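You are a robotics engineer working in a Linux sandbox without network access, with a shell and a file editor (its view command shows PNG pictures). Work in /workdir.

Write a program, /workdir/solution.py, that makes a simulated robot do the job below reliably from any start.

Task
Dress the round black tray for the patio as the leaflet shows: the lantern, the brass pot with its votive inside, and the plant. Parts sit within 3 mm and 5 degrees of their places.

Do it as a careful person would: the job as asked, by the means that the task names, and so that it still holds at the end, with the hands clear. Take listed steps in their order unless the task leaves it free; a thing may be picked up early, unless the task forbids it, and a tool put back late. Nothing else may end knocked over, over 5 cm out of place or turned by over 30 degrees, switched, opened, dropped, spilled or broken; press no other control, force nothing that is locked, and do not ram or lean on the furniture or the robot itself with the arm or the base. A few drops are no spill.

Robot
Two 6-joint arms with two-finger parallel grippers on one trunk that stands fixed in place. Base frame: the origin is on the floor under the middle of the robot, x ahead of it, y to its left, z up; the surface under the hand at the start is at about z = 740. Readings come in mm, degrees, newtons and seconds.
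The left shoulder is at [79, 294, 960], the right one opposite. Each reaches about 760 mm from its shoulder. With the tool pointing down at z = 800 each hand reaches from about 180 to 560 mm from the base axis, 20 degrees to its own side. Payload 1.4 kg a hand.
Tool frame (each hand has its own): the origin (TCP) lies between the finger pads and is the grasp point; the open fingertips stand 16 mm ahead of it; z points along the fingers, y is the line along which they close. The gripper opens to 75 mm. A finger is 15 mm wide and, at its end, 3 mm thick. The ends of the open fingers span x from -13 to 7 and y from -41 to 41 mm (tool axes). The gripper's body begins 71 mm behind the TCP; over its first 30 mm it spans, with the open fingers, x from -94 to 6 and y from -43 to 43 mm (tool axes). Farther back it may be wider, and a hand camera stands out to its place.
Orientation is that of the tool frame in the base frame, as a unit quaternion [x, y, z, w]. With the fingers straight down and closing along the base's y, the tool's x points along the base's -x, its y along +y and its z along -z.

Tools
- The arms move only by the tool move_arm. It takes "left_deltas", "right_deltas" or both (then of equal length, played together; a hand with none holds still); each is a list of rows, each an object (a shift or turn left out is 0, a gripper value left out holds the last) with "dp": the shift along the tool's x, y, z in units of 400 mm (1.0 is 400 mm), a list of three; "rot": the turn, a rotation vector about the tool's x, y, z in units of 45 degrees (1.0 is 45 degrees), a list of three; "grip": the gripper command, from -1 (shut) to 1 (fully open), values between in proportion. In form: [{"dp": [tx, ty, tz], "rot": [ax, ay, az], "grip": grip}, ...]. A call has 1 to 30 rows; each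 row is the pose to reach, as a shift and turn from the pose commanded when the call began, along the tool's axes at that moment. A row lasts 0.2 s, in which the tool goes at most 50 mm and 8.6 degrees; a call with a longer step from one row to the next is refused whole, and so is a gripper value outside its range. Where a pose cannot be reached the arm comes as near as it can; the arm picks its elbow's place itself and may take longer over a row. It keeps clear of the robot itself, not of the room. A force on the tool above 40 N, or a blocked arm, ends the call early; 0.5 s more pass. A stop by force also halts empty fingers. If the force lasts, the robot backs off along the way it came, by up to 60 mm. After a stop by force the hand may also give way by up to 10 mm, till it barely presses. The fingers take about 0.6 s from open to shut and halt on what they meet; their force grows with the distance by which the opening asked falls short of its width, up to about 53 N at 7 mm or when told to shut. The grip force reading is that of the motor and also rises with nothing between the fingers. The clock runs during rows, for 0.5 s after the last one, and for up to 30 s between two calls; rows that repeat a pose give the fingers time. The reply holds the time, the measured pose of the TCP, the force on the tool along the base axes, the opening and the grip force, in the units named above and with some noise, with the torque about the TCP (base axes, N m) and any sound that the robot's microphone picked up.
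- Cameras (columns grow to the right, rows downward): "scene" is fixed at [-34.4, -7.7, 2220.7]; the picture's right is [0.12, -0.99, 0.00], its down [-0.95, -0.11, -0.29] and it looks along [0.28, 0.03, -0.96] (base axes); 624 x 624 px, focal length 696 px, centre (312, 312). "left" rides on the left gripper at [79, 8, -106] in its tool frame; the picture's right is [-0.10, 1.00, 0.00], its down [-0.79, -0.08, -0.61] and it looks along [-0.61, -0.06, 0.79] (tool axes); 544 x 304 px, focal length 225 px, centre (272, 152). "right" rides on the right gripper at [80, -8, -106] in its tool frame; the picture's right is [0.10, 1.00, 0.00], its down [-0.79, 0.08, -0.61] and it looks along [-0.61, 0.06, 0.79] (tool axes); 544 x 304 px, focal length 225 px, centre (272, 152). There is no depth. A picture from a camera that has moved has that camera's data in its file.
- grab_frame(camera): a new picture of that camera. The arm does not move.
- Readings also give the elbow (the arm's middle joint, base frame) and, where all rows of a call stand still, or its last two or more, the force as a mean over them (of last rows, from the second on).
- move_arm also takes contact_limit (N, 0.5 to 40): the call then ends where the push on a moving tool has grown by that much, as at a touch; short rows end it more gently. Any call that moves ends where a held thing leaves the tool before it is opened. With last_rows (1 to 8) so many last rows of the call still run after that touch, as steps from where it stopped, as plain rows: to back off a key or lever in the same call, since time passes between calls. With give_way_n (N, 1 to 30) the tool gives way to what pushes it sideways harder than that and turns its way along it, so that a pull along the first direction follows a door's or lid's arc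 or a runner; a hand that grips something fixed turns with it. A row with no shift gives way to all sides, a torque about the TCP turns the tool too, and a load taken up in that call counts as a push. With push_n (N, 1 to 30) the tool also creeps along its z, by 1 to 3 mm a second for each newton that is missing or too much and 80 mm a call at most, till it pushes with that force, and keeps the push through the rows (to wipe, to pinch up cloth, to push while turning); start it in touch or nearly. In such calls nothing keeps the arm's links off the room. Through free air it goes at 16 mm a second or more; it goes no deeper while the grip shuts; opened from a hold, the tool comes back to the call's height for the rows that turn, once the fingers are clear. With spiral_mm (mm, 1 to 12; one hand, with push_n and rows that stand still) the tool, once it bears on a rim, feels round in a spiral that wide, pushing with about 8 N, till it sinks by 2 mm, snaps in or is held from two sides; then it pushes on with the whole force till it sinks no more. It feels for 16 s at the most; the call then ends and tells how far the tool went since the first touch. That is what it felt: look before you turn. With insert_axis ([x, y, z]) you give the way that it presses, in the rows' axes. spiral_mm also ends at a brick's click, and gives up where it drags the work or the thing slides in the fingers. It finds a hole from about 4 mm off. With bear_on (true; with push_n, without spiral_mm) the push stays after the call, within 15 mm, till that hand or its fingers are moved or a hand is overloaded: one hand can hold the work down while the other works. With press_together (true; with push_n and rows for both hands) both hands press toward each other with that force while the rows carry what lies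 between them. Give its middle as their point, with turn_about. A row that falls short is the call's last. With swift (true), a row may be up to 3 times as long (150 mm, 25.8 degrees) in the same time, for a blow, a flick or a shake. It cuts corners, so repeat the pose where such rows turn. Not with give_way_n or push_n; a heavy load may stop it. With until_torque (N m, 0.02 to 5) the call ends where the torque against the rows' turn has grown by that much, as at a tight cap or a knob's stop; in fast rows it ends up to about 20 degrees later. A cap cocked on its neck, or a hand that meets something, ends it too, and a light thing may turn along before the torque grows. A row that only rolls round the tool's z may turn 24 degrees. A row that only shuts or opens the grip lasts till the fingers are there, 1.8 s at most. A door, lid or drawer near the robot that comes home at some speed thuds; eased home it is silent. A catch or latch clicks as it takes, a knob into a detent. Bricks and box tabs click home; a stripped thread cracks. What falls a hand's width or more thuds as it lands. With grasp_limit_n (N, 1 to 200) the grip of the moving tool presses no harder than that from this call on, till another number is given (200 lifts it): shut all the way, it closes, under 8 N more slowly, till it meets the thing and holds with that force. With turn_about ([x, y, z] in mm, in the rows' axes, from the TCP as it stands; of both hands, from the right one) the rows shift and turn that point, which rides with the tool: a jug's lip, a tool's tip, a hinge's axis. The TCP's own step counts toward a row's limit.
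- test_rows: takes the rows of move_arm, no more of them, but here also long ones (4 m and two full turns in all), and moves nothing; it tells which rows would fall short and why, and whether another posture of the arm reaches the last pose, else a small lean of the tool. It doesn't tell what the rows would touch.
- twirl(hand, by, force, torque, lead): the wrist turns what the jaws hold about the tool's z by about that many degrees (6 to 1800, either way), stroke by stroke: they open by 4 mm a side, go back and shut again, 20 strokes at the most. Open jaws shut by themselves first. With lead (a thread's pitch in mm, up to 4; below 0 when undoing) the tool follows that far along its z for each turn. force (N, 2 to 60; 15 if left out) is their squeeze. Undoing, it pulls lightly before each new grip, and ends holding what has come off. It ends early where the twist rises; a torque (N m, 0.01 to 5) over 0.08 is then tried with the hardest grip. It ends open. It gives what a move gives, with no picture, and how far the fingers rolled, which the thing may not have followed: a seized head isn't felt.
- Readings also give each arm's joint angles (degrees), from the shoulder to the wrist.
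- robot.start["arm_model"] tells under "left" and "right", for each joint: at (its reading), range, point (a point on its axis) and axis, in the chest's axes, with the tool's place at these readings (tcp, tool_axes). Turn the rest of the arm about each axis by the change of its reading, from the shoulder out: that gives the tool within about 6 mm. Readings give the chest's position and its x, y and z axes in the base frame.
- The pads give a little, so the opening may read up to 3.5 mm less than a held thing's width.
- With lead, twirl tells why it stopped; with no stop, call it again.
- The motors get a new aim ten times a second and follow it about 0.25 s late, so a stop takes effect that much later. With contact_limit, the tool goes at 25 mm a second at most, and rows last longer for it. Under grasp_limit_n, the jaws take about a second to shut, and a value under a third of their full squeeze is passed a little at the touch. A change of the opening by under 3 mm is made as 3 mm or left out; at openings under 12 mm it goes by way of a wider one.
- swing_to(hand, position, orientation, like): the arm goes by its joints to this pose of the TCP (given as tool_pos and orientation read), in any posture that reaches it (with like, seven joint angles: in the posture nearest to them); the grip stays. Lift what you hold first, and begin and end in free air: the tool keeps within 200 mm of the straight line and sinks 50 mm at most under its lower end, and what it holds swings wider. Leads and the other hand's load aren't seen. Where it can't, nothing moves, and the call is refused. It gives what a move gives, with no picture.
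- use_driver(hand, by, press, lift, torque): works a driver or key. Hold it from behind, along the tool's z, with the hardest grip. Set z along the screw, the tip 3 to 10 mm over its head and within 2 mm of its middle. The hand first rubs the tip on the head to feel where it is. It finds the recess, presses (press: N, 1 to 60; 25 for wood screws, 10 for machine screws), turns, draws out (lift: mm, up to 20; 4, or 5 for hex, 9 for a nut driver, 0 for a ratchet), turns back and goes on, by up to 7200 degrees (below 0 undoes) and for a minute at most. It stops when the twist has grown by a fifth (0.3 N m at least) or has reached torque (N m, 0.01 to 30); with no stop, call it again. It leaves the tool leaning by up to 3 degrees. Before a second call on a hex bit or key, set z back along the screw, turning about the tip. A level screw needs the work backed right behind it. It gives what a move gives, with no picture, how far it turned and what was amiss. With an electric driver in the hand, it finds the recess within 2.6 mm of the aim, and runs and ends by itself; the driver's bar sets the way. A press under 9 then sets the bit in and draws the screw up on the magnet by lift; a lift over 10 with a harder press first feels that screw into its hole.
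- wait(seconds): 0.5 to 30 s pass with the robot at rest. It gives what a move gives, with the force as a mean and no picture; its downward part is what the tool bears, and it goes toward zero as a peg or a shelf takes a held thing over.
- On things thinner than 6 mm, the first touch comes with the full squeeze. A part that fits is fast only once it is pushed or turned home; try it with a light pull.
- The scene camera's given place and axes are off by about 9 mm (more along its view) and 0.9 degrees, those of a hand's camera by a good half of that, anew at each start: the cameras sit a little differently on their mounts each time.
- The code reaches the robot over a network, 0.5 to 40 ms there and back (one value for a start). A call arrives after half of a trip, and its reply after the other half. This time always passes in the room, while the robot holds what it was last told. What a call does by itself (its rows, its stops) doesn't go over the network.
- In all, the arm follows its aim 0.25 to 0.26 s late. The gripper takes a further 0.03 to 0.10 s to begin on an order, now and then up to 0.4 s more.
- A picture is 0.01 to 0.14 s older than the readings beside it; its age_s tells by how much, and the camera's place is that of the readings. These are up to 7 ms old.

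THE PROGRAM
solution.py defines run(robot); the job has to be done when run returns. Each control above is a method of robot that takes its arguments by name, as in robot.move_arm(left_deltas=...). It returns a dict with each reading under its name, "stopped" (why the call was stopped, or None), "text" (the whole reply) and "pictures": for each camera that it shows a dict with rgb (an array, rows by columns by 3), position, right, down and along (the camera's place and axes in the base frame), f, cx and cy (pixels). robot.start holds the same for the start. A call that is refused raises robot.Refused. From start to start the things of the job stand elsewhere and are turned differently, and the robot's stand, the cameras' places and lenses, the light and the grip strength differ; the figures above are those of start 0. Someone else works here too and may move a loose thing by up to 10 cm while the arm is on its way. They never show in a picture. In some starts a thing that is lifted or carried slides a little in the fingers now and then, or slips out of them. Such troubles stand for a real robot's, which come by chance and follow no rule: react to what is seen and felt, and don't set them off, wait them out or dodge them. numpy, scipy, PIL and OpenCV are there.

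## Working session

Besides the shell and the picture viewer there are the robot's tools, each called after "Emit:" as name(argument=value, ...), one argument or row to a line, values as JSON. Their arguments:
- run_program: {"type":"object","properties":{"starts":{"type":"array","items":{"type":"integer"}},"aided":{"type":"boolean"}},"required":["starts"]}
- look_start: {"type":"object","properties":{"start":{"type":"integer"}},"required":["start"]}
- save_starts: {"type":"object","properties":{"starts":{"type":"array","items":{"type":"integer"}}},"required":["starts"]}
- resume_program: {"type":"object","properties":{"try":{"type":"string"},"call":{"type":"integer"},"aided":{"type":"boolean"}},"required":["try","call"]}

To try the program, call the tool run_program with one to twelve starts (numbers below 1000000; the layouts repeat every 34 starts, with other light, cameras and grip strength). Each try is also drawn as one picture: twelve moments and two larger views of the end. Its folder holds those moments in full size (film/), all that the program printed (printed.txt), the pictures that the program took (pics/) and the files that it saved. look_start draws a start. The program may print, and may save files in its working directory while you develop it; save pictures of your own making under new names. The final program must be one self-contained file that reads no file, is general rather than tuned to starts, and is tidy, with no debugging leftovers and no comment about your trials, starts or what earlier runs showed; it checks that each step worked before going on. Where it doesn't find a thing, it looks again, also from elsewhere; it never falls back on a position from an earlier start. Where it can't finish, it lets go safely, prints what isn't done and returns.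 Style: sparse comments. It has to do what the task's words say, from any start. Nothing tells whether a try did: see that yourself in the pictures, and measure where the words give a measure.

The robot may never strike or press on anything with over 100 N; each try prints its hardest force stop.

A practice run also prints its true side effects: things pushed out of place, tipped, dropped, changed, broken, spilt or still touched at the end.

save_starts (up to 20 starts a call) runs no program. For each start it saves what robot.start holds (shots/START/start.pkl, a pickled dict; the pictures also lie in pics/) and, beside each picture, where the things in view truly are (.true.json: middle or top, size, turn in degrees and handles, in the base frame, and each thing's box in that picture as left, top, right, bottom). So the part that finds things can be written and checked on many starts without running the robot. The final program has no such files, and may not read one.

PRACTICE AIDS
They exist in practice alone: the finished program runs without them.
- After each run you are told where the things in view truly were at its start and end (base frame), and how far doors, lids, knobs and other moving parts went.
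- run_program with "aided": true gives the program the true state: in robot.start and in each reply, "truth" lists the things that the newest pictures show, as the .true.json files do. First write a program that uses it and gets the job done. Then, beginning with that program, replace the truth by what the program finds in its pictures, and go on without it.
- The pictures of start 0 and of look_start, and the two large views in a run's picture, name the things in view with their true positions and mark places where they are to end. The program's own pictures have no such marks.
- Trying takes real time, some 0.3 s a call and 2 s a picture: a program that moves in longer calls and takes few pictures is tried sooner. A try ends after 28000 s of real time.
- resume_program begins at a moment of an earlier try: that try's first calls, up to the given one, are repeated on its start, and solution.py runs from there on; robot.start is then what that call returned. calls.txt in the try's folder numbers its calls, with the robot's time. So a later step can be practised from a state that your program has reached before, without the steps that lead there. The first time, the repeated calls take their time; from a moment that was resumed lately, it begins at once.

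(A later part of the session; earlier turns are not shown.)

```bash
cd /workdir; cat src/d_vision.py; 
```

```text
# ---------------------------------------------------------------- seeing

WOOD = np.array([.56, .44, .31])


class Thing:
    """A thing and its pose: in the room, or in the tool frame of the arm that holds it."""

    def __init__(self, belief, name):
        self.belief, self.name, self.shape = belief, name, SHAPES[name]
        self.index = belief.add(self, np.zeros(6))
        self.T = self.holder = None
        self.missed, self.shaded = 0, False

    def nudge(self, step):
        if self.T is not None:
            self.T = nudged(self.T, step)

    def put(self, T, sigma):
        self.T, self.holder, self.missed, self.shaded = T, None, 0, False
        self.belief.reset(self.index, sigma)

    def pose(self):
        return self.holder.tool() @ self.T if self.holder else self.T

    def spot(self):
        return self.pose()[:3, 3]

    def tilt(self):
        return np.arccos(np.clip(self.pose()[Z, Z], -1, 1))

    def jacobian(self):
        J = self.holder.jacobian(self.spot()) if self.holder else np.zeros((6, len(self.belief.P)))
        J[:, self.index] = both(self.holder.tool()) if self.holder else np.eye(6)
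        return J

    def spread(self, mm, degrees, about=None):
        """The covariance of a shift and a turn about some point, along the room's axes. Fingers leave little play across them."""
        root = np.diag(sigmas(mm, degrees))
        if self.holder:
            tool = self.holder.tool()
            root, about = both(tool) * [1, .4, 1, .6, 1, .6] @ both(tool).T @ root, tool[:3, 3]
        root = lever(np.zeros(3) if about is None else self.spot() - about) @ root
        return root @ root.T

    def loosen(self, mm, degrees=0., about=None):
        axes = both(self.holder.tool()) if self.holder else np.eye(6)
        self.belief.P[np.ix_(self.index, self.index)] += axes.T @ self.spread(mm, degrees, about) @ axes

    def hand_to(self, arm):
        """From now on it rides with this arm, or with None stands in the room."""
        T, J = self.pose(), self.jacobian()
        if arm:
            J = both(arm.tool()).T @ (J - arm.jacobian(T[:3, 3]))
            T = inverse(arm.tool()) @ T
            arm.held = self
            arm.friction.expect_load(self.shape.kg)
        elif self.holder:
            self.holder.held = None
            self.holder.friction.expect_load(0)
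        self.belief.remap(self.index, J)
        self.T, self.holder = T, arm


def pixels(points):
    return points[..., :2] / np.maximum(points[..., 2:], 1.) * FOCAL + CENTRE


def sample(image, uv, how=cv2.INTER_LINEAR):
    count = uv.size // 2
    flat = np.zeros((count // 256 + 1, 256, 2), np.float32)
    flat.reshape(-1, 2)[:count] = uv.reshape(-1, 2)
    return cv2.remap(image, flat, None, how).reshape(flat.size // 2, -1)[:count].reshape(uv.shape[:-1] + image.shape[2:])


class Fit:
    """A pose in the camera frame, its information matrix and how well its edges matched."""

    def __init__(self, T, H, count, match):
        self.T, self.H, self.count, self.match = T, H, count, match


class View:
    """One picture from a hand camera."""

    def __init__(self, rgb, arm):
        self.arm, self.rgb = arm, rgb
        self.lab = cv2.GaussianBlur(cv2.cvtColor(np.float32(rgb) / 255, cv2.COLOR_RGB2Lab), (0, 0), .7)
        self.free = np.ones((HEIGHT, WIDTH), np.uint8)
        self.depth = np.full((HEIGHT, WIDTH), 1e4, np.float32)
        self.fits = {}
        self.camera = arm.camera()

    def mask_hand(self):
        T, half = inverse(self.arm.lens()), self.arm.width / 2
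        finger = np.vstack([FINGER, [[-60, 0, -60], [12, 0, -63]]]) + [0, half, 0]
        rail = np.array([[x, y, z] for x, z in ((12, -61), (17, -64), (12, -100), (-60, -100)) for y in (-half - 20, half + 20)])
        for points in (finger[[0, 1, 2, 3, 4, 5, 9, 8]], finger[[0, 5, 6, 7, 9, 8]], rail):
            for side in (1, -1):
                cv2.fillConvexPoly(self.free, cv2.convexHull(np.int32(pixels(carry(T, points * [1, side, 1])) + .5)), 0)
        self.free = cv2.erode(self.free, np.ones((7, 7), np.uint8), borderValue=0)
        self.depth *= self.free

    def mask_arm(self, arm):
        """Notes what the other arm hides."""
        centres, radii, _ = arm.balls(arm.q, arm.width)
        centres = carry(inverse(self.camera), centres)
        for centre, radius in zip(centres, radii):
            if radius and centre[Z] > max(radius, .5 * norm(centre)):
                size = int(1.15 * radius * FOCAL * norm(centre) / centre[Z] ** 2)
                disc = cv2.circle(np.zeros_like(self.free), np.int32(pixels(centre)).tolist(), size, 1, -1) > 0
                self.depth[disc] = np.minimum(self.depth[disc], centre[Z])
        for finger in np.split(centres[radii == 0], 2):
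            if (finger[:, Z] > .3 * norm(finger, axis=1)).all():
                patch = cv2.fillConvexPoly(np.zeros_like(self.free), cv2.convexHull(np.int32(pixels(finger))), 1) > 0
                self.depth[patch] = np.minimum(self.depth[patch], finger[:, Z].mean())

    def shows(self, points):
        return (points[..., Z] > 25) & (points[..., Z] < sample(self.depth, pixels(points), cv2.INTER_NEAREST))

    def slope(self, tint, blur, masked):
        """The direction in which a tint grows, faded out where it hardly does."""
        image = cv2.GaussianBlur(self.lab if tint == ANY else self.lab @ TINTS[tint], (0, 0), blur)
        g = np.stack([cv2.Sobel(image, cv2.CV_32F, 1, 0), cv2.Sobel(image, cv2.CV_32F, 0, 1)], -1) * (blur + .5) / 8
        if tint == ANY:
            g = np.take_along_axis(g, (g * g).sum(3).argmax(2)[..., None, None], 2)[:, :, 0]
        return g / np.sqrt((g * g).sum(2, keepdims=True) + 3) * (self.free[..., None] if masked else 1)

    def score(self, edges, poses, blur):
        """How well the edges lie on the picture's, and how much of them shows, for each of many poses."""
        if len(poses) > 600:
            return np.hstack([self.score(edges, some, blur) for some in np.array_split(poses, len(poses) // 600 + 1)])
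        points = carry(poses, edges[:, :3])
        uv = pixels(points)
        way = unit(pixels(carry(poses, edges[:, :3] + .2 * edges[:, 3:6])) - uv)
        total = np.zeros(uv.shape[:-1])
        for tint in np.unique(edges[:, 6]).astype(int):
            k = edges[:, 6] == tint
            g = sample(self.slope(tint, blur, not self.free.all()), uv[:, k])
            fit = g[..., 0] * way[:, k, 1] - g[..., 1] * way[:, k, 0]
            total[:, k] = np.where(edges[k, 7] == EITHER, abs(fit), fit * edges[k, 7])
        shown = self.shows(points)
        return np.array([(np.maximum(total * total * total, -.2) * shown).mean(1), shown.mean(1)])

    def visible(self, shape, T, others=(), shaded=False):
        edges = shape.edges(T)
        edges[shaded & (edges[:, 6] == shape.fades), 6:] = ANY, EITHER
        if len(edges):
            edges = edges[self.shows(carry(T, edges[:, :3]))]
        if len(edges) and shape is not SHAPES['hand']:
            edges = edges[~shape.hides(edges[:, :3], inverse(T)[:3, 3], 2., -.8)]
        for other, there in others:
            if len(edges):
                back = inverse(there)
                edges = edges[~other.hides(carry(back @ T, edges[:, :3]), back[:3, 3], 4., 1.5)]
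        return edges

    def linear(self, edges, T):
        """Each edge point's pixel, its normal there, and how a step of the pose moves it along that."""
        points = carry(T, edges[:, :3])
        uv = pixels(points)
        way = unit(pixels(carry(T, edges[:, :3] + .2 * edges[:, 3:6])) - uv)
        normal = np.c_[way[:, 1], -way[:, 0]]
        g = np.c_[normal, -(normal * points[:, :2]).sum(1) / points[:, Z]] * FOCAL / points[:, 2:]
        return uv, normal, np.c_[g, np.cross(points - T[:3, 3], g)]

    def offsets(self, edges, uv, normal, reach):
        """How far along its normal each edge point lies from the picture's edge, and that edge's strength."""
        s = np.arange(-reach - 1, reach + 1.1, .5)
        lab = sample(self.lab, uv[:, None] + normal[:, None] * s[:, None], cv2.INTER_CUBIC)
        change, s = lab[:, 2:] - lab[:, :-2], s[2:-2]
        size = norm(change, axis=2)
        wanted = (change * TINTS[edges[:, 6].astype(int), None]).sum(2)
        wanted = np.where(edges[:, 7:] == EITHER, size, np.minimum(size, 3 * wanted * edges[:, 7:]))[:, 1:-1]
        a, b, c = size[:, :-2], size[:, 1:-1], size[:, 2:]
        peaks = np.where((b >= a) & (b >= c), np.maximum(wanted, 0), 0)
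        k = np.arange(len(uv)), (np.sqrt(peaks) * np.exp(-(s / reach) ** 2)).argmax(1)
        fine = .25 * (a - c)[k] / np.minimum((a - 2 * b + c)[k], -1e-6)
        return s[k[1]] + np.clip(fine, -.5, .5), peaks[k]

    def search(self, edges, T, S, spread):
        """The best of many poses drawn from the covariance S, which is worth so many pixels."""
        random = np.random.default_rng(0)
        edges = edges[::max(1, len(edges) // 110)]
        values, axes = np.linalg.eigh(S)
        root, best, scale = axes * np.sqrt(np.maximum(values, 0)), np.zeros(6), 1.
        while spread * scale > .5:
            blur = float(np.clip(np.round(spread * scale / 4), .5, 4))
            draws = best + scale * random.normal(size=(int(np.clip(250 * spread * scale, 300, 4000)), 6))
            draws[0] = best
            score = self.score(edges, nudged(T, draws @ root.T), blur)[0]
            best, scale = draws[(score - .003 * (draws ** 2).sum(1)).argmax()], scale * .35
        return nudged(T, root @ best)

    def fit(self, shape, T, S, others=(), shaded=False):
        """Lays a shape's edges on the picture's, starting from the pose T with the covariance S."""
        edges, start = self.visible(shape, T, others, shaded), T
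        if len(edges) < 14:
            return None
        G = self.linear(edges, T)[2]
        spread = np.percentile(np.sqrt(((G @ S) * G).sum(1)), 80)
        if spread > 1:
            T = self.search(edges, T, S, spread)
            edges = self.visible(shape, T, others, shaded)
            if len(edges) < 14:
                return None
        for reach in (3, 2.5, 2, 2, 2):
            uv, normal, G = self.linear(edges, T)
            d, strength = self.offsets(edges, uv, normal, reach)
            weight = np.clip((strength - .8) / 4, 0, 1) / (1 + (d / (.28 * reach)) ** 2) ** 1.5 / .45 ** 2
            swell = edges[:, 7] * weight
            pull, total = G.T @ swell, abs(swell).sum() + 1 / (1. if shape.tip else .15) ** 2
            H = G.T @ (G * weight[:, None]) - np.outer(pull, pull) / total
            b = G.T @ (weight * d) - pull * (swell @ d) / total
            off = gap(T, start)
            step = S @ np.linalg.solve(np.eye(6) + H @ S, b + H @ off) - off
            T, b = nudged(T, step), b - H @ step
        rest = np.linalg.solve(H + np.diag(sigmas(30, 20) ** -2), b)
        fit = Fit(T, H, len(edges), np.mean((abs(d) < .9) & (strength > 1.8)))
        fit.rest, fit.edges = rest, edges
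        fit.d, fit.weight, fit.G = d, weight, G  # dbg
        return fit

    def colours(self, wood):
        """Masks of the parts' colours, with the light's cast taken out by the table's colour."""
        h, s, v = cv2.split(cv2.cvtColor(cv2.GaussianBlur(np.float32(self.rgb), (0, 0), .8) * np.float32(WOOD / wood), cv2.COLOR_RGB2HSV))
        masks = {'black': (v < .42) & (s < .3), 'white': (v > .38) & (s < .22),
                 'cream': (v > .42) & (s > .09) & (s < .36) & (h > 36) & (h < 70),
                 'brass': (h > 24) & (h < 62) & ((s > .62) | (h > 43) & (s > .35)),
                 'pink': ((h > 320) | (h < 24)) & (s > .14),
                 'moss': (h > 54) & (h < 115) & (s > .15) & (v < .55)}
        return {name: np.uint8(mask) * self.free for name, mask in masks.items()}
```

```bash
cd /workdir; cat src/e_scene.py; 
```

```text
# ---------------------------------------------------------------- the scene

SLIDES = (.8, (1, 1, 3), 2), (.8, (2, 2, 13), 3), (.5, (7, 7, 9), 10)
SHOVES = (.62, (5, 5, .3), (.3, .3, 4)), (.62, (12, 12, 1), (1, 1, 10))
LEAVES = 101.
SPRIG_RESTS = (23, [0]), (63, [0]), (45, [-20, 20, 40]), (107, [90]), (130, [0, 30, 60])
SPRIG_PROBES = np.array(
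    [(r, z, 0) for r, z in ((0, 72), (0, 86), (0, 101), (0, 116), (0, 130), (12, 85), (-12, 85), (13, 102), (-13, 102), (11, 119), (-11, 119))]
    + [(0, z, 1) for z in (4, 12, 20, 28, 36, 44, 52)]
    + [(r, z, 2) for r, z in ((28, 85), (-28, 85), (28, 115), (-28, 115), (0, 145), (14, 141), (-14, 141))]
    + [(r, z, 3) for r, z in ((0, -6), (9, 15), (-9, 15), (9, 35), (-9, 35), (12, 54), (-12, 54))], float)
SLAB = Shape([(-152, 0), (152, 0), (152, 68), (-152, 68)], depth=1040), shift(z=829)
PROP = Shape([(0, 0), (193, 0), (134, 265)], depth=250)
BOARD = np.array([(20, -210, 40), (20, 210, 40), (134, 210, 265), (134, -210, 265)], float)
TRUNK = Shape([(-130, 0), (50, 0), (50, 550), (-130, 550)], depth=280), shift(z=890)


class Scene:
    """All that is known about the arms and the things, and the ways to learn more by looking."""

    def __init__(self, robot):
        self.robot, self.belief = robot, Belief()
        self.left, self.right = self.arms = [Arm(self, name) for name in ('left', 'right')]
        self.parts = {name: Thing(self.belief, name) for name in SHAPES if name not in ('hand', 'sprig')}
        self.sprigs = [Thing(self.belief, 'sprig') for _ in HOLES]
        self.tray, self.planter, self.leaflet = (self.parts[name] for name in ('tray', 'planter', 'leaflet'))
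        self.wood, self.setbacks = {}, 0
        self.random = np.random.default_rng(0)

    def known(self):
        return [thing for thing in [*self.parts.values(), *self.sprigs] if thing.T is not None]

    def bodies(self, ignore=()):
        """Shapes and poses of the things and of the robot's stand."""
        things = [thing for thing in self.known() if thing not in ignore]
        return [(thing.shape, thing.pose()) for thing in things] + [(PROP, self.leaflet.T)] * (self.leaflet in things) + [SLAB]

    def other(self, arm):
        return self.right if arm is self.left else self.left

    def look(self, arm, *first):
        """Takes a picture and refines all estimates by it."""
        picture = self.robot.grab_frame(camera=arm.name)['pictures'][arm.name]
        axes = Rotation.from_matrix(np.transpose([picture[k] for k in ('right', 'down', 'along')])).as_matrix()
        arm.moved(joints_for(arm.shoulder, pose(axes, picture['position']) @ inverse(arm.mount)))
        view = View(picture['rgb'], arm)
        dbg_view(self, view, 'before', first)
        if arm.hand_looks < 4 and arm.width > OPEN - 1 and not arm.held:
            self.see_hand(view)
        view.mask_hand()
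        view.mask_arm(self.other(arm))
        eye = arm.camera()[:3, 3]
        rest = sorted(self.known(), key=lambda thing: norm(thing.spot() - eye) / thing.shape.radius ** .5)
        for thing in [*first, *(thing for thing in rest if thing not in first)]:
            self.track(view, thing, thing in first or thing.missed > 0)
        view.camera, view.q, view.lash = arm.camera(), arm.q, arm.lash
        dbg_view(self, view, 'after', first)
        return view

    def absorb(self, fit, relative, blur):
        H = np.linalg.solve(np.eye(6) + fit.H * blur ** 2, fit.H)

        def measure():
            T, J = relative()
            return gap(fit.T, T) + fit.rest, J

        self.belief.fuse(measure, H)

    def rest(self, thing, host, spot, play):
        """Takes into account that a thing stands flat on a spot of its host, within some play."""
        def measure():
            left = np.r_[spot() - thing.spot(), np.cross(thing.pose()[:3, 2], [0, 0, 1])]
            return left, thing.jacobian() - lever(thing.spot() - host.spot()) @ host.jacobian() * [[1], [1], [1], [0], [0], [0]]

        self.belief.fuse(measure, np.diag(sigmas((play, play, .6), (.3, .3, 1e3)) ** -2))

    def see_hand(self, view):
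        arm = view.arm

        def relative():
            lens, J = arm.lens(), np.zeros((6, len(self.belief.P)))
            J[:, arm.index[LENS]] = -both(lens).T @ lever(-lens[:3, 3])
            return inverse(lens), J

        T, J = relative()
        fit = view.fit(SHAPES['hand'], T, J @ self.belief.P @ J.T)
        dbg('hand', arm.name, fit and (fit.count, round(fit.match, 2)))
        if fit and fit.match > .6:
            self.absorb(fit, relative, sigmas(.25, .25))
            arm.hand_looks += 1

    def relative(self, arm, thing):
        """A thing's pose as an arm's camera sees it, and how that depends on the estimates."""
        camera = arm.camera()
        return inverse(camera) @ thing.pose(), both(camera).T @ (thing.jacobian() - arm.jacobian(thing.spot(), True))

    def in_front(self, arm, thing):
        back = inverse(arm.camera())
        return [(shape, back @ T) for shape, T in self.bodies([thing])]

    def track(self, view, thing, follow=False):
        """Refines the estimates by one thing's outline. follow: also if it has moved a little."""
        arm = view.arm
        T, J = self.relative(arm, thing)
        if norm(T[:3, 3]) > 700 or not len(view.visible(thing.shape, T)):
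            return None
        S, others = J @ self.belief.P @ J.T, self.in_front(arm, thing)
        fit, moved = view.fit(thing.shape, T, S, others, thing.shaded), None
        axes = both(arm.camera())
        for content, *slip in (SLIDES if thing.holder else SHOVES) if follow and fit and fit.count >= 24 else ():
            if fit.match < content / (1 + (thing is self.tray)):
                again = view.fit(thing.shape, T, S + axes.T @ thing.spread(*slip) @ axes, others, thing.shaded)
                if again and again.match > max(.6, fit.match + (1 - content) / 2 + 3 / fit.count) and again.count > .7 * fit.count:
                    dbg('moved', thing.name, fit.match, again.match, gap(again.T, fit.T) / sigmas(1, 1))
                    fit, moved = again, slip
        if moved:
            thing.loosen(*moved)
        view.fits[thing] = fit
        if fit and fit.match > .45:
            self.absorb(fit, lambda: self.relative(arm, thing), sigmas((.2, .2, .4), .35))
            thing.missed = 0
        elif fit and fit.count >= 30 and fit.match < .25:
            thing.missed += 1
        return fit

    def revisit(self, views, thing):
        """Tracks a newly found thing in earlier pictures."""
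        for view in views:
            arm = view.arm
            now = arm.q, arm.lash
            arm.moved(view.q)
            arm.lash = view.lash
            self.track(view, thing)
            view.camera = arm.camera()
            arm.moved(now[0])
            arm.lash = now[1]

    def colours(self, view):
        if not hasattr(view, 'masks'):
            view.masks = view.colours(self.wood.get(view.arm, 235 * WOOD))
        return view.masks

    def learn_wood(self, views):
        """The table's colour in an arm's camera, taken from around the tray."""
        found = []
        for view in views:
            ring = carry(inverse(view.camera), self.tray.spot() + circle(185, 0, np.arange(0, 6.28, .02)))
            found.extend(sample(view.rgb, pixels(ring))[view.shows(ring)])
            vars(view).pop('masks', None)
        found = np.array(found, float)
        self.wood[views[0].arm] = np.median(found[found[:, 0] > 1.4 * found[:, 2]], axis=0)

    def candidates(self, views, shape, xs, ys, z=TABLE, yaws=None, blur=1.5, count=4):
        """The likeliest poses of a shape standing on a grid of places, best first."""
        x, y = grid(xs, ys)
        spots = np.c_[x, y, z + 0 * x]
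        painted, seen = np.zeros((2, len(shape.paint) or 1, len(x)))
        for view, (k, (r, height, colour)) in itertools.product(views, enumerate(shape.paint)):
            ring = circle(r, height, np.arange(8) * np.pi / 4)
            points = carry(inverse(view.camera), spots[:, None] + ring)
            seen[k] += view.shows(points).mean(1)
            painted[k] += (sample(self.colours(view)[colour], pixels(points), cv2.INTER_NEAREST) * (points[..., Z] > 25)).mean(1)
        paint = (painted / (seen + .15) + .05).prod(0) ** (1 / len(painted)) if shape.paint else 1 + 0 * x
        for thing in self.known():
            if thing.name not in ('tray', 'sprig') and not thing.holder and z == TABLE:
                paint *= thing.shape.distance(carry(inverse(thing.T), spots + [0, 0, 2])) > shape.radius - 25
        chosen = np.argsort(-paint)[:min((paint > .25).sum(), 16000)]
        sums, edges = np.zeros((2, len(chosen), 1 if yaws is None else len(yaws))), shape.sketch(yaws is None)
        for view, k in itertools.product(views, range(sums.shape[2])):
            sight = view.camera[:3, 3] - spots[chosen]
            facing = np.arctan2(sight[:, Y], sight[:, X]) if yaws is None else yaws[k]
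            poses = inverse(view.camera) @ shift(*spots[chosen].T) @ spin(Z, facing)
            ahead = (abs(pixels(poses[:, :3, 3]) - CENTRE) < CENTRE + shape.span * FOCAL / 150).all(1) | (shape.span > 150)
            if ahead.any():
                sums[:, ahead, k] += np.clip(400 / norm(sight[ahead], axis=1), 0, 1) ** 2 * view.score(edges, poses[ahead], blur)
        scores, found = sums[0] / (sums[1] + .4) * paint[chosen, None], []
        for i in np.argsort(-scores.max(1)):
            if all(norm(spots[chosen[i]] - T[:3, 3]) > 20 for T in found):
                found.append(shift(*spots[chosen[i]]) @ spin(Z, 0 if yaws is None else yaws[scores[i].argmax()]))
                dbg('  cand', spots[chosen[i]], round(scores[i].max(), 2), round(paint[chosen[i]], 2), level=2)
                if len(found) == count:
                    break
        return found

    def turn_planter(self, views, T):
        """The planter's pose, turned so that its holes lie on those in the pictures."""
        poses = T @ spin(Z, np.arange(0, 90, 3) * RAD)
        dots = np.vstack([hole + circle(r, 0, np.arange(8) * np.pi / 4) for hole in HOLES for r in (3, 6)])
        total = 0
        for view in views:
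            points = carry(inverse(view.camera) @ poses, dots)
            light = view.lab[..., 0]
            rough = abs(cv2.GaussianBlur(light, (0, 0), .6) - cv2.GaussianBlur(light, (0, 0), 2.5))
            clear = ~SHAPES['planter'].hides(carry(poses, dots).reshape(-1, 3) - T[:3, 3], view.camera[:3, 3] - T[:3, 3], 6., 3.)
            total = total + (np.minimum(sample(rough, pixels(points)), 8) * view.shows(points) * clear.reshape(len(poses), -1)).sum(1)
        return poses[np.argmax(total)]

    def find(self, thing, views, z=TABLE, near=None):
        """Searches pictures for a thing wherever it may stand. True if it was found."""
        xs, ys, yaws, blur, doubt = np.arange(130, 860, 4.), np.arange(-660, 720, 4.), None, 1.5, 5
        if thing is self.tray:
            xs, ys, blur, doubt = np.arange(200, 640, 8.), np.arange(-260, 340, 8.), 4, 20
        elif thing is self.leaflet:
            x, y, _ = self.tray.spot()
            xs, ys, yaws, blur = x + np.arange(160, 330, 5.), y + np.arange(-240, 240, 7.), np.arange(-18, 19, 2) * RAD, 2
        elif thing.name == 'block':
            yaws, blur = np.arange(0, 90, 9) * RAD, 2
        if near is not None:
            xs, ys = xs[abs(xs - near[X]) < 170], ys[abs(ys - near[Y]) < 170]
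        thing.T, thing.holder, best = None, None, (.5, None)
        for T in self.candidates(views, thing.shape, xs, ys, z, yaws, blur):
            if thing is self.planter:
                T = self.turn_planter(views, T)
            good, count = 0, 12
            for view in views:
                back = inverse(view.camera)
                S = both(back) * sigmas((doubt, doubt, doubt / 2), (doubt / 8, doubt / 8, 3)) ** 2 @ both(back).T
                others = [(shape, back @ there) for shape, there in self.bodies()]
                fit = norm((back @ T)[:3, 3]) < 700 and view.fit(thing.shape, back @ T, S, others)
                if fit:
                    good, count = good + fit.match * fit.count, count + fit.count
            dbg('  try', thing.name, T[:3, 3], round(good / count, 2), count, level=2)
            if good / count > best[0] + .1 * (best[1] is not None):
                best = good / count, T
        if best[1] is not None:
            thing.put(best[1], sigmas((doubt, doubt, .15), (.1, .1, 5 * (thing is not self.tray))))
            self.revisit(sorted(views, key=lambda view: norm(view.camera[:3, 3] - thing.spot())), thing)
        dbg('find', thing.name, thing.T is not None and thing.spot(), round(best[0], 2))
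        return thing.T is not None

    def greenery(self, view):
        """How green each pixel is, and the height of what may hide a sprig there."""
        rgb = cv2.GaussianBlur(np.float32(view.rgb), (0, 0), .8) * np.float32(WOOD / self.wood[view.arm])
        red, green, blue = cv2.split(rgb)
        excess = (green - np.maximum(red, blue)) / (green + red + .03)
        cover = np.where(view.free > 0, 0, 2000).astype(np.float32)
        back = inverse(view.camera)
        for shape, T in self.bodies([self.tray, *self.sprigs]):
            points = carry(T, subdivide(BOARD[[0, 1, 2, 3, 0]], 20) if shape is self.leaflet.shape else shape.skin)
            seen = carry(back, points)
            seen = seen[seen[:, Z] > 15]
            if len(seen) > 2 and shape is not PROP:
                inside = cv2.fillConvexPoly(np.zeros_like(view.free), cv2.convexHull(np.int32(pixels(seen))), 1)
                cover = np.maximum(cover, np.float32(inside * points[:, Z].max()))
                excess -= inside * (.08 * (shape is self.planter.shape) + (shape is self.leaflet.shape))
        return np.clip((excess - .03) / .09, 0, 1) * view.free, cover

    @staticmethod
    def sprig_shares(maps, middles, axes):
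        """The green share of the leaves, the stem and beside each, given the leaves' middle and the way the top points."""
        total, weight = np.zeros((2, 4, len(middles)))
        for view, (green, cover) in maps:
            eye = view.camera[:3, 3]
            across = unit(np.cross(axes, eye - middles))
            points = middles[:, None] + SPRIG_PROBES[:, :1] * across[:, None] + (SPRIG_PROBES[:, 1:2] - LEAVES) * axes[:, None]
            seen = carry(inverse(view.camera), points)
            uv = pixels(seen)
            value = sample(green, uv)
            counts = view.shows(seen) & ((value > .5) | (sample(cover, uv, cv2.INTER_NEAREST) < points[..., Z]))
            near = np.clip(400 / norm(eye - middles, axis=1), 0, 1.3) ** 2
            for k in range(4):
                group = SPRIG_PROBES[:, 2] == k
                total[k] += near * (value * counts)[:, group].mean(1)
                weight[k] += near * counts[:, group].mean(1)
        return total / (weight + .12)

    def leafy(self, view, sprig):
        T = sprig.pose()
        shares = self.sprig_shares([(view, self.greenery(view))], (T @ [0, 0, LEAVES, 1])[None, :3], T[None, :3, 2])
        dbg('leafy', shares[:, 0])
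        return shares[0, 0] > .55

    def sprig_score(self, maps, middles, axes):
        """How well sprigs fit the pictures. One that does not lie flat on the table needs something to rest on."""
        leaves, stem, by_leaves, by_stem = self.sprig_shares(maps, middles, axes)
        points = middles + np.array([0, 40, 70, 95])[:, None, None] * -axes
        room = np.min([shape.distance(carry(inverse(T), points)) for shape, T in self.bodies([self.leaflet, *self.sprigs])], 0)
        propped = (room[0] < 30) | (room[1:].min(0) < 10)
        raised = np.maximum(abs(middles[:, Z] - TABLE - 23), 80 * abs(axes[:, Z]))
        sunk = np.maximum(np.maximum(TABLE + 2 - points[3, :, Z], TABLE + 20 - points[0, :, Z]), np.minimum(16 - room[0], 20))
        return (leaves * (.6 + .6 * stem - .35 * by_stem - .3 * by_leaves)
                - np.clip(.015 * (raised - 3), 0, np.where(propped, .06, .4)) - .015 * np.maximum(sunk, 0))

    def find_sprigs(self, views, sprigs):
        """Searches pictures for these sprigs; those that do not show become unknown."""
        maps = [(view, self.greenery(view)) for view in views]
        random = np.random.default_rng(0)
        x, y = grid(np.arange(130, 870, 7.), np.arange(-700, 330, 7.))

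        def erase(sprig):
            for view, (green, cover) in maps:
                seen = carry(inverse(view.camera) @ sprig.pose(), sprig.shape.skin * [1.1, 1.1, 1])
                for part in (seen[sprig.shape.skin[:, Z] > 60], seen[sprig.shape.skin[:, Z] < 65]):
                    if part[:, Z].min() > 15:
                        hull = cv2.convexHull(np.int32(pixels(part)))
                        cv2.fillConvexPoly(green, hull, 0)
                        cv2.fillConvexPoly(cover, hull, 2000)

        def likeliest(height, rises):
            spots, total, weight = np.c_[x, y, TABLE + height + 0 * x], 0, .3
            for view, (green, cover) in maps:
                seen = carry(inverse(view.camera), spots)
                value = sample(cv2.blur(green, (7, 7)), pixels(seen))
                counts = view.shows(seen) & ((value > .4) | (sample(cover, pixels(seen), cv2.INTER_NEAREST) < spots[:, Z]))
                total, weight = total + value * counts, weight + counts
            heading, rise = grid(np.arange(0, 360, 8 if rises != [90] else 360) * RAD, np.array(rises) * RAD)
            middles = spots[np.argsort(-total / weight)[:240]][random.permutation(240)[:150 // len(rises)]].repeat(len(rise), 0)
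            axes = np.tile(circle(np.cos(rise), np.sin(rise), heading), (len(middles) // len(rise), 1))
            free = [1, 1, rises != [0]]
            for mm, share, keep in ((5, .12, 25), (3, .07, 10), (1.5, .03, 3)):
                best = np.argsort(-self.sprig_score(maps, middles, axes))[:keep].repeat(600 // keep)
                middles = middles[best] + random.normal(size=(len(best), 3)) * mm * free
                axes = unit(axes[best] + random.normal(size=(len(best), 3)) * share * free)
            scores = self.sprig_score(maps, middles, axes)
            return scores.max(), middles[scores.argmax()], axes[scores.argmax()]

        for sprig in self.sprigs:
            if sprig in sprigs:
                sprig.T = sprig.holder = None
            elif sprig.T is not None:
                erase(sprig)
        for sprig in sprigs:
            score, middle, axis = max((likeliest(*rest) for rest in SPRIG_RESTS), key=lambda found: found[0])
            dbg('sprig', middle - 32 * axis, axis, score)
            if score < .5:
                return
            flat = abs(axis[Z]) < .01
            sprig.put(along(axis, middle - LEAVES * axis), sigmas((4, 4, 2), (1.5, 1.5, 3)) if flat else sigmas(4, 3))
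            self.revisit(views, sprig)
            erase(sprig)
```

```bash
cd /workdir; cat src/f_plan.py src/g_hands.py
```

```text
# ---------------------------------------------------------------- planning

POST = Shape([(0, 0), (52, 0), (52, 125), (0, 125)])
GUARD = Shape([(-156, 0), (156, 0), (156, 63), (-156, 63)], depth=850)
LOW_ZONE = Shape([(-150, 0), (170, 0), (170, 38), (-150, 38)], depth=500)
TALL_ZONE = Shape([(0, 0), (300, 0), (300, 300), (0, 300)], depth=500)
PARKED = np.array([72, -5, 95, 80, 0, 0]) * RAD


class Planner(Scene):
    """Collision-free moves and places to look from."""

    def solids(self, ignore=()):
        """The things, the robot's own stand and the neighbours' stretches of the table."""
        zones = [] if self.tray.T is None else [(LOW_ZONE, 0, 800 + 4 * min(self.setbacks, 4)), (TALL_ZONE, 190, 920)]
        return self.bodies(ignore) + [TRUNK] + [(zone, shift(*self.tray.spot() + [x, y * side, 0])) for zone, x, y in zones for side in (1, -1)]

    def clearance(self, arm, q, opening=None, ignore=(), floor=TABLE, alone=False):
        """The least distance to anything, for each row of joint readings. alone: as if it had no load and no partner."""
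        centres, radii, T = arm.balls(q, arm.width if opening is None else opening)
        big = radii >= 15
        as_read = carry(shift(z=-797) @ chain(arm.shoulder, q)[0], hand_dots(OPEN))
        guard = 4 * (GUARD.distance(as_read) - np.maximum(radii[9:], 6.5) - 6).min(-1)
        if arm.held and not alone:
            skin = carry(T @ arm.held.T, arm.held.shape.skin)
            centres, radii = np.concatenate([centres, skin], -2), np.r_[radii, np.zeros(skin.shape[-2])]
            big = np.r_[big, np.arange(skin.shape[-2]) % 9 == 0]
        room = (centres[..., Z] - radii).min(-1) - floor
        room = np.where(room > 0, room * (1 + 2 * alone), room)
        for shape, there in self.solids([arm.held, *ignore]):
            room = np.minimum(room, (shape.distance(carry(inverse(there), centres)) - radii).min(-1) + shape.give)
        post = POST.distance(centres[..., 8:, :] - arm.shoulder + [0, 0, 70]) - radii[8:]
        own = norm(centres[..., 8:, :][..., big[8:], None, :] - centres[..., None, :4, :], axis=-1) - radii[8:][big[8:], None] - 38
        room = np.min([room, guard, post.min(-1), own.min((-1, -2))], 0)
        if alone:
            return room
        theirs, sizes, _ = self.other(arm).balls(self.other(arm).q, self.other(arm).width)
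        keep = (sizes >= 15) | (np.arange(len(sizes)) % 6 == 0)
        few = big | (np.arange(len(radii)) % 6 == 0)
        apart = norm(centres[..., few, None, :] - theirs[keep], axis=-1) - radii[few, None] - sizes[keep] - 20
        return np.minimum(room, apart.min((-1, -2)))

    @staticmethod
    def leg(arm, a, b):
        """Joint readings from a to b: straight and without tipping the hand, if the arm can."""
        ends = arm.links(np.array([a, b]))[0]
        f = np.linspace(0, 1, int(max(norm(ends[1, :3, 3] - ends[0, :3, 3]) / 14, abs(b - a).max() / (4 * RAD))) + 3)[:, None]
        plain = a + f * (b - a)
        R = arm.links(plain)[0][:, :3, :3]
        up = (R @ unit(ends[0, 2, :3] * (1 - f) + ends[1, 2, :3] * f)[..., None])[..., 0]
        level = arm.solve(pose(turn(np.cross(up, [0, 0, 1])) @ R, ends[0, :3, 3] * (1 - f) + ends[1, :3, 3] * f))
        level[[0, -1]] = a, b
        smooth = within(level[1:-1], -RAD).all() and abs(np.diff(level, axis=0)).max() < 12 * RAD
        return level if smooth else plain

    @staticmethod
    def raised(arm, q, height):
        """Readings that put the tool this much higher, as straight above as the arm can."""
        T = arm.links(q)[0]
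        inward = unit((arm.shoulder - T[:3, 3]) * [1, 1, 0])
        for back in (0, 15, 40):
            higher = arm.solve(shift(*inward * back + [0, 0, height]) @ T)
            if within(higher):
                return higher
        return np.clip(q - [0, height / 450, 0, 0, 0, 0], LOW, HIGH)

    def route(self, arm, goal, opening=None, margin=14.):
        """The shortest low way to these readings that keeps clear, as a list of legs."""
        ends = np.array([arm.q, goal])
        spots = arm.links(ends)[0][:, :3, 3]
        floor = TABLE + 14
        at_ends = self.clearance(arm, ends, opening, floor=floor)
        checked = {}

        def free(a, b):
            key = a.tobytes() + b.tobytes()
            if key not in checked:
                leg = self.leg(arm, a, b)
                T = arm.links(leg)[0]
                needed = margin
                for k in (0, 1):
                    away = np.maximum(norm(T[:, :3, 3] - spots[k], axis=1), 100 * abs(leg - ends[k]).max(1))
                    aside = norm(T[:, :2, 3] - spots[k, :2], axis=1) + 60 * abs(leg - ends[k])[:, [0, 4, 5]].max(1)
                    needed = np.minimum(needed, at_ends[k] - 2 + .08 * away + .3 * aside)
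                checked[key] = leg if (self.clearance(arm, leg, opening, floor=floor) >= needed).all() else None
            return checked[key]

        def attempt(stops):
            stops = [q for k, q in enumerate(stops) if k == 0 or abs(q - stops[k - 1]).max() > 1e-4]
            legs = []
            for a, b in zip(stops, stops[1:]):
                legs.append(free(a, b))
                if legs[-1] is None:
                    return None
            return legs

        top = spots[:, Z].max()
        heights = [(0, 0)] + sorted({tuple(np.maximum(z - spots[:, Z], 0)) for z in np.r_[
            spots[:, Z].min() + np.arange(15, top - spots[:, Z].min(), 25), top + np.array([0, 15, 30, 50, 75, 105, 140, 190])]})
        stages = [[self.raised(arm, q, h) if h > 1 else q for q, h in zip(ends, pair)] for pair in heights]
        for a, b in stages:
            legs = attempt([arm.q, a, b, goal])
            if legs is not None:
                return legs
        random = np.random.default_rng(0)
        starts = [a for a, _ in stages if attempt([arm.q, a]) is not None]
        stops = [b for _, b in stages if attempt([b, goal]) is not None]
        for k in range(260):
            a, b = starts[random.integers(len(starts))], stops[random.integers(len(stops))]
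            f = random.uniform()
            via = a + f * (b - a) + random.normal(size=6) * (6 + k / 8) * RAD
            if within(via) and (not arm.held or arm.links(via)[0][2, :3] @ arm.tool()[2, :3] > .9 - k / 600):
                legs = attempt([arm.q, a, via, b, goal])
                if legs is not None:
                    return legs
        if margin > 5:
            return self.route(arm, goal, opening, 5.)
        raise Trouble(f'no free way for the {arm.name} arm')

    def go(self, arm, goal, opening=None):
        """Moves to these readings, and sets the empty fingers on the way."""
        legs = self.route(arm, goal, None if opening is None else max(opening, arm.width))
        dbg('go', arm.name, len(legs), arm.links(goal)[0][:3, 3], goal / RAD, level=2)
        if legs:
            arm.travel(legs, 26. if arm.held else 42., opening)
        elif opening is not None:
            arm.grip(opening)

    def park(self, arm, insist=True):
        """Swings an arm out to its side, if need be after the other one."""
        goal = PARKED * [arm.side, 1, 1, 1, 1, 1]
        try:
            if abs(goal - arm.q).max() > 3 * RAD:
                self.go(arm, goal, None if arm.held else OPEN)
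        except Trouble:
            if not insist or self.other(arm).hold:
                raise
            self.park(self.other(arm), False)
            self.park(arm, False)

    @staticmethod
    def strain(q):
        """A cost for postures near the joints' limits or with the arm stretched out."""
        spare = np.minimum(q - LOW, HIGH - q)
        spare[..., 2] = np.minimum(spare[..., 2], q[..., 2] - 24 * RAD)
        return (np.maximum(1 - spare / (22 * RAD), 0) ** 2).sum(-1) + .15 * (q[..., 4:] ** 2).sum(-1)

    def viewpoints(self, arm, probes, distance, slant=15., bearing=None, twist=None, row=62, lowest=0., through=()):
        """Readings at which these points show well above the fingers, at about this distance and slant; best first."""
        spot = probes.mean(0)
        home = np.arctan2(*(arm.shoulder - spot)[1::-1])
        d, tilt, around, roll = grid(distance * np.array([.85, 1, 1.2, 1.5]), np.arange(0, 80, 9) * RAD,
                                     np.arange(0, 360, 20) * RAD, np.array([0, -30, 30, -60, 60, -90, 90, -125, 125, 180]) * RAD)
        aimed = shift(*spot) @ spin(Z, home + around + np.pi) @ spin(Y, np.pi - tilt) @ shift(z=-d) @ spin(Z, roll + np.pi / 2)
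        tools = aimed @ spin(X, np.arctan2(row - CENTRE[1], FOCAL)) @ inverse(arm.lens())
        q = arm.solve(tools)
        cost = abs(tilt / RAD - slant) / 14 + 3.5 * abs(np.log(d / distance)) + self.strain(q) + .4 * norm(q - arm.q, axis=1)
        if bearing is not None:
            cost += 3 * np.sin(tilt) * abs(wrap(home + around - bearing))
        if twist is not None:
            cost += 3 * abs(q[:, 5] - twist)
        order = np.argsort(cost)
        order = order[within(q[order], 2 * RAD) & (tools[order, Z, 3] > lowest)]
        centres, radii, _ = self.other(arm).balls(self.other(arm).q, self.other(arm).width)
        for first in range(0, len(order), 60):
            batch = order[first:first + 60]
            for k in batch[self.clearance(arm, q[batch], OPEN) > 18]:
                eye = aimed[k, :3, 3]
                ray = np.linspace(probes, eye, 25).reshape(-1, 3)
                if (norm(ray[:, None] - centres, axis=2) > radii + 6).all() and not any(
                        shape.hides(carry(inverse(T), probes), (inverse(T) @ np.r_[eye, 1])[:3], 12., 1.).any() for shape, T in self.bodies(through)):
                    yield q[k]

    def view_from(self, arm, spot, distance, slant=15., **wishes):
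        """Moves the camera to where it sees a spot."""
        self.go_to_any(arm, self.viewpoints(arm, spot + circle(18, 0, np.arange(4) * np.pi / 2), distance, slant, **wishes))

    def go_to_any(self, arm, goals):
        for goal in itertools.islice(goals, 6):
            try:
                return self.go(arm, goal, None if arm.held else OPEN)
            except Trouble as trouble:
                dbg('no way', trouble)
        raise Trouble(f'the {arm.name} camera finds no place to look from')


# ---------------------------------------------------------------- handling

AROUND = spin(Z, np.arange(0, 360, 10) * RAD)


class Hold:
    """A way to hold a thing: tool poses in its frame, each with a cost, to be turned about its axis."""

    def __init__(self, grasps, width, depth, newtons, least=None, spare=26):
        self.grasps, self.width, self.depth, self.newtons = grasps, width, depth, newtons
        self.least, self.opening = least or max(width - 6, 1), min(width + spare, OPEN)


def upright_hold(wall, width, tips, top, newtons):
    """By a wall of this radius, or with 0 across the middle, from the height of the tips up to the top."""
    grasps = []
    for pitch, side in itertools.product(np.array([-35, -25, -15, 0, 8, 16, 24, 32, 40, 48]) * RAD, (1, -1) if wall else (0,)):
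        T = spin(Y, np.pi - pitch)
        pad = carry(T, subdivide(FINGER[:7] * [1, 0, 1], 1))
        lift = tips - pad[:, Z].min()
        inside = pad[pad[:, Z] + lift < top, X]
        middle = (inside.min() + inside.max()) / 2 if wall else carry(T, np.array([[-1., 0, 7]]))[0, X]
        across = side * (wall - np.ptp(inside) ** 2 / 16 / wall) if wall else 0
        grasps.append((shift(-middle, across, lift) @ T, ((pitch - 13 * RAD) / (30 * RAD)) ** 2))
    return Hold(grasps, width, top - tips, newtons)


def sprig_grasp(height, slant, deep=6):
    return shift(z=height) @ spin(Y, np.pi - slant * RAD) @ shift(1, 0, -deep)


HOLDS = {'planter': upright_hold(53.7, 5.2, 80.5, 97, 200), 'pot': upright_hold(50.5, 4, 38, 61.5, 200),
         'sleeve': upright_hold(51.1, 5.8, 124, 149.5, 200), 'lantern base': upright_hold(0, 56.4, 10.5, 27.5, 35),
         'votive': upright_hold(0, 40, 21, 43.5, 20), 'candle': upright_hold(0, 46, 52, 90, 25),
         'pot lid': upright_hold(0, 16, 29, 44.5, 35), 'lantern lid': upright_hold(0, 22, 27.5, 42.5, 35),
         'sprig': Hold([(sprig_grasp(70 + slant / 3, slant), (slant - 48) / 16) for slant in (48, 55, 62, 69, 76)], 37, 34, 8, 27, 27)}
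BY_LEAVES = Hold([(sprig_grasp(100, side * slant), abs(slant - 90) / 40)
                  for slant in (30, 50, 70, 90, 110, 130, 150) for side in (1, -1)], 37, 34, 8, 27, 27)
BY_STEM = Hold([(sprig_grasp(height, side * slant, 8), 1 + abs(slant - 90) / 40) for side in (1, -1)
                for height, slant in ((10, 36), (14, 55), (22, 72), (32, 90), (42, 108), (46, 125), (46, 145))], 7, 16, 15, 2, 22)
ASKEW = Hold([(sprig_grasp(118, side * slant, 3) @ spin(Z, skew * RAD), 2 + abs(skew) / 15)
              for slant in (38, 50, 62, 80) for side in (1, -1) for skew in range(-50, 51, 20)], 37, 30, 8, 22, 27)


class Seat:
    """Where a part belongs: on its host, so far down inside a rim, and to be brought in from so high.

    root: the seat on the tray that it stands over.
    """

    def __init__(self, host, offset, depth=0., clear=0., root=None, leeway=1.):
        self.host, self.offset, self.depth, self.hover = host, np.array(offset), depth, max(clear + 14, depth + 32)
        self.root, self.leeway = root or self, leeway + bool(depth)

    def spot(self):
        return self.host.spot() + (self.host.pose()[:3, :3] @ self.offset if self.host.name == 'planter' else self.offset)

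    def target(self):
        """The spot to aim at: within its play, toward where the plan has it."""
        off = (self.root.spot() - self.spot()) * [1, 1, 0]
        return self.spot() + off / max(1, 2 * norm(off))

    def miss(self, thing):
        """How far a thing is beside and above its seat."""
        off = thing.spot() - self.spot()
        dbg('over', thing.name, off, thing.tilt() / RAD)
        return norm(off[:2]), off[Z]


class Hands(Planner):
    """Picking parts up and setting them down."""

    def __init__(self, robot):
        super().__init__(robot)
        self.placed = {}

    def stack(self, seat):
        """The parts that have been placed over the same spot of the tray, from the bottom up."""
        return [thing for thing, its in self.placed.items() if its.root is seat.root]

    def sighted(self, view, thing, least=.5):
        fit = view.fits.get(thing)
        if thing in self.sprigs and (not fit or fit.count < 28):
            return self.leafy(view, thing)
        return bool(fit and fit.match > least)

    @staticmethod
    def backed(tools, way):
        """Tool poses drawn back this far, as near to straight up as the plane of the fingers allows."""
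        across = tools[..., :3, 1]
        return pose(tools[..., :3, :3], tools[..., :3, 3] + way * unit([0, 0, 1] - across * across[..., 2:]))

    def stand_cost(self, arm, tools, rise, opening, thing):
        """How awkward it is to come down to each of these tool poses. After setbacks, chance has a say."""
        q = arm.solve(self.backed(tools, np.array([0, rise / 2, rise])[:, None, None]))
        cost = np.where(within(q, 2 * RAD).all(0) & (tools[:, Z, Z] < .1), self.strain(q[0]) + .3 * self.strain(q[2]), np.inf)
        for k in np.array_split(np.flatnonzero(np.isfinite(cost)), np.isfinite(cost).sum() // 40 + 1):
            if len(k):
                room = self.clearance(arm, q[:, k], opening, [thing], TABLE, True).min(0)
                cost[k] += np.where(room > 1.5, np.maximum(1 - room / 20, 0) ** 2 * 5, np.inf)
        return cost + self.random.uniform(0, .7 * min(self.setbacks, 3), len(cost))

    def take_cost(self, arm, thing, hold, grasp):
        return self.stand_cost(arm, thing.pose() @ AROUND @ grasp, hold.depth + 25, hold.opening, thing)

    def seat_cost(self, arm, thing, seat, grasp):
        hold = HOLDS[thing.name]
        tools = shift(*seat.spot() + [0, 0, 10 * (thing.name == 'sprig')]) @ AROUND @ grasp
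        return tools, self.stand_cost(arm, tools, max(seat.hover, hold.depth + 12), hold.width + 10, thing)

    def choose(self, thing, seat, arms):
        """The cost, arm and grasp of the best way to take a thing that also suits its seat, if it has one."""
        hold, options = HOLDS[thing.name], [(np.inf, None, None)]
        for arm, (grasp, dislike) in itertools.product(arms, hold.grasps):
            cost = self.take_cost(arm, thing, hold, grasp) + dislike
            if seat and np.isfinite(cost).any():
                leaving = self.seat_cost(arm, thing, seat, grasp)[1]
                cost += 1.5 * (np.tile(leaving.reshape(4, -1).min(0), 4) if thing is self.planter else leaving.min())
            options.append((cost.min(), arm, AROUND[cost.argmin()] @ grasp))
        cost, arm, grasp = min(options, key=lambda option: option[0])
        dbg('choose', thing.name, arm and arm.name, cost, 'pitch', arm and np.arccos(-grasp[2, 2]) / RAD)
        return cost, arm, grasp

    def way_out(self, arm):
        """The shift that takes the gripped thing off its place: straight up, unless something hangs over it."""
        if arm.held not in self.sprigs or arm.held.tilt() < 45 * RAD:
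            return 0, 0, 45 if arm.held in self.sprigs else 24
        ways = np.vstack([[0, 0, 30], circle(75, 8, np.arange(0, 360, 20) * RAD)])
        q = np.nan_to_num([arm.solve(shift(*share * ways.T) @ arm.tool()) for share in (.3, .6, 1)])
        room = np.where(within(q).all(0), self.clearance(arm, q, floor=TABLE - 30), -99)
        return ways[0 if room[-1, 0] > 8 else np.argmax(np.minimum(room, 25).mean(0) + room.min(0))]

    def take(self, arm, thing, hold, grasp):
        """Grips a thing and lifts it, making sure at each stage that it is still there."""
        start = thing.pose()

        def confirm(least):
            if not self.sighted(self.look(arm, thing), thing, least) or norm(thing.spot() - start[:3, 3]) > 20:
                thing.missed += 1
                raise Trouble(f'the {thing.name} is not where it was')

        self.park(self.other(arm))
        self.go(arm, arm.solve(self.backed(start @ grasp, hold.depth + 25)), hold.opening)
        arm.hold = hold
        for way in (hold.depth + 4, 0):
            confirm(.45)
            arm.glide(self.backed(thing.pose() @ grasp, way), 3.)
        thing.shaded = True
        confirm(.35)
        dbg('at grasp', gap(arm.tool(), thing.pose() @ grasp) / sigmas(1, 1))
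        if norm(gap(arm.tool(), thing.pose() @ grasp)[:3]) > 7:
            raise Trouble(f'the fingers are not around the {thing.name}')
        arm.grip(0, hold.newtons)
        dbg('gripped', thing.name, arm.width)
        tool = arm.tool()
        skew = np.cross(tool[:3, 1], thing.T[:3, 2]) * (tool[:3, 1] @ thing.T[:3, 2]) * (hold is ASKEW)
        thing.nudge(lever(thing.spot() - tool[:3, 3]) @ np.r_[0, 0, 0, skew])
        thing.loosen((2, 2, .7), np.array([1.5, 1.5, 3]) + abs(skew) / RAD / 3, tool[:3, 3])
        self.look(arm, thing)
        if not arm.grips():
            raise Trouble(f'the {thing.name} is not in the fingers')
        thing.hand_to(arm)
        arm.glide(shift(*self.way_out(arm)) @ arm.tool(), 3., touching=True)
        self.check_load(arm, .6, 2)
        dbg('lifted', thing.name, arm.width, gap(thing.T, inverse(grasp)) / sigmas(1, 1))

    def check_load(self, arm, mm, degrees, *others, eye=None):
        """Looks how the held thing lies in the fingers now."""
        thing = arm.held
        thing.loosen((mm, mm, mm + .5), degrees)
        self.look(eye or arm, *others, thing)
        if not arm.grips() or thing.missed > 1:
            raise Trouble(f'the {thing.name} has slipped')
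        for other in others:
            if other.missed:
                raise Trouble(f'the {other.name} is not where it was')

    def aim(self, arm, tool, spot):
        """The tool pose near this one in which the held thing stands upright on a spot."""
        now = tool @ arm.held.T
        R = turn(np.cross(now[:3, 2], [0, 0, 1])) @ now[:3, :3]
        if arm.held is self.planter:
            R = turn([0, 0, -wrap(np.arctan2(R[1, 0], R[0, 0]), np.pi / 2)]) @ R
        return pose(R, spot) @ inverse(arm.held.T)

    def approach(self, arm, seat):
        """The best tool pose for setting the held thing down."""
        tools, cost = self.seat_cost(arm, arm.held, seat, inverse(arm.held.T))
        cost += .1 * np.nan_to_num(abs(arm.solve(tools) - arm.q)[:, 5])
        if arm.held is self.planter and seat.leeway < 5:
            cost[np.arange(len(cost)) % 9 > 0] = np.inf
        if not np.isfinite(cost).any():
            raise Trouble(f'the {arm.held.name} cannot be brought to its place')
        return tools[cost.argmin()]

    def second_opinion(self, arm, seat):
        """Has the other hand look at the held part from the side."""
        watcher = self.other(arm)
        try:
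            self.view_from(watcher, arm.held.spot() + [0, 0, 5], 190 + arm.held.shape.height / 2, 55, row=80, through=[arm.held])
        except Trouble:
            return
        self.check_load(arm, 1.5, 2, seat.host, eye=watcher)
        seat.miss(arm.held)  # dbg
        self.park(watcher)

    def lower(self, arm, seat):
        """Brings the held part down on its seat, again and again until it sits right."""
        thing, tool = arm.held, self.approach(arm, seat)

        def move(height):
            above = thing.spot()[Z] - seat.spot()[Z]
            touching = min(height, above) < seat.depth + 1.5
            if touching and height > max(above, seat.depth):
                arm.glide(shift(z=height + 3 - above) @ arm.tool(), touching=True)
            arm.glide(self.aim(arm, tool, seat.target() + [0, 0, height]), touching=height < seat.depth + 1.5)
            for other in self.stack(seat) if touching else ():
                other.loosen((.8, .8, 0))
            self.check_load(arm, .2, .5, seat.host)
            seat.miss(thing)  # dbg
            off = thing.spot() - seat.target()
            return norm(off[:2]), off[Z]

        self.go(arm, arm.solve(shift(z=seat.hover) @ tool))
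        self.check_load(arm, .3, .7, seat.host)
        for attempt in range(6):
            if seat.depth and attempt in (1, 3):
                move(seat.hover)
                self.second_opinion(arm, seat)
            if attempt == 0 or seat.depth:
                move(seat.depth + 16)
            for more in (0, .3, .6, .9) if seat.depth else (1.5, 3):
                if move(seat.depth + 6)[0] < 1 + more:
                    break
            if seat.depth > 12 and move(seat.depth - 6)[1] > seat.depth - 2.5:
                continue
            beside, above = move(-1.5)
            if above > 1.5 and beside < seat.leeway:
                beside, above = move(-3)
            if beside < seat.leeway + .12 * attempt and above < 3 and thing.tilt() < 3 * RAD:
                return
        raise Trouble(f'the {thing.name} does not go into its place')

    def let_go(self, arm):
        """Opens the fingers and draws them clear."""
        thing, hold = arm.held, arm.hold
        if thing:
            thing.hand_to(None)
        arm.grip(min(hold.width + 13, OPEN) if thing else hold.opening)
        if thing:
            thing.loosen(1.5, 1.5)
        arm.hold = None
        arm.glide(self.backed(arm.tool(), hold.depth + 12), 4.)

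    def set_aside(self, arm, avoid=None):
        """Stands the held part on a free stretch of the table."""
        x, y = grid(np.arange(-60, 260, 40.), arm.side * np.arange(230, 480, 40.))
        spots = self.tray.spot() + np.c_[x, y, 0 * x]
        room = np.min([shape.distance(carry(inverse(T), spots + [0, 0, 10])) for shape, T in self.solids([arm.held])], 0) - arm.held.shape.radius
        worth = np.minimum(room, 70) - .05 * norm(spots - arm.held.spot(), axis=1)
        if avoid:
            worth += .3 * np.minimum(norm(spots - avoid.spot(), axis=1), 300)
        for k in np.argsort(-worth):
            seat = Seat(self.tray, spots[k] - self.tray.spot(), leeway=10)
            if room[k] > 12 and self.seat_cost(arm, arm.held, seat, inverse(arm.held.T))[1].min() < 6:
                tool = self.approach(arm, seat)
                self.go(arm, arm.solve(self.aim(arm, tool, spots[k] + [0, 0, 25])))
                self.check_load(arm, .5, 1)
                arm.glide(self.aim(arm, tool, spots[k] - [0, 0, 2]), touching=True)
                thing = arm.held
                self.let_go(arm)
                self.rest(thing, self.tray, seat.spot, 100.)
                return self.look(arm, thing)
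        raise Trouble(f'there is no free place for the {arm.held.name}')
```

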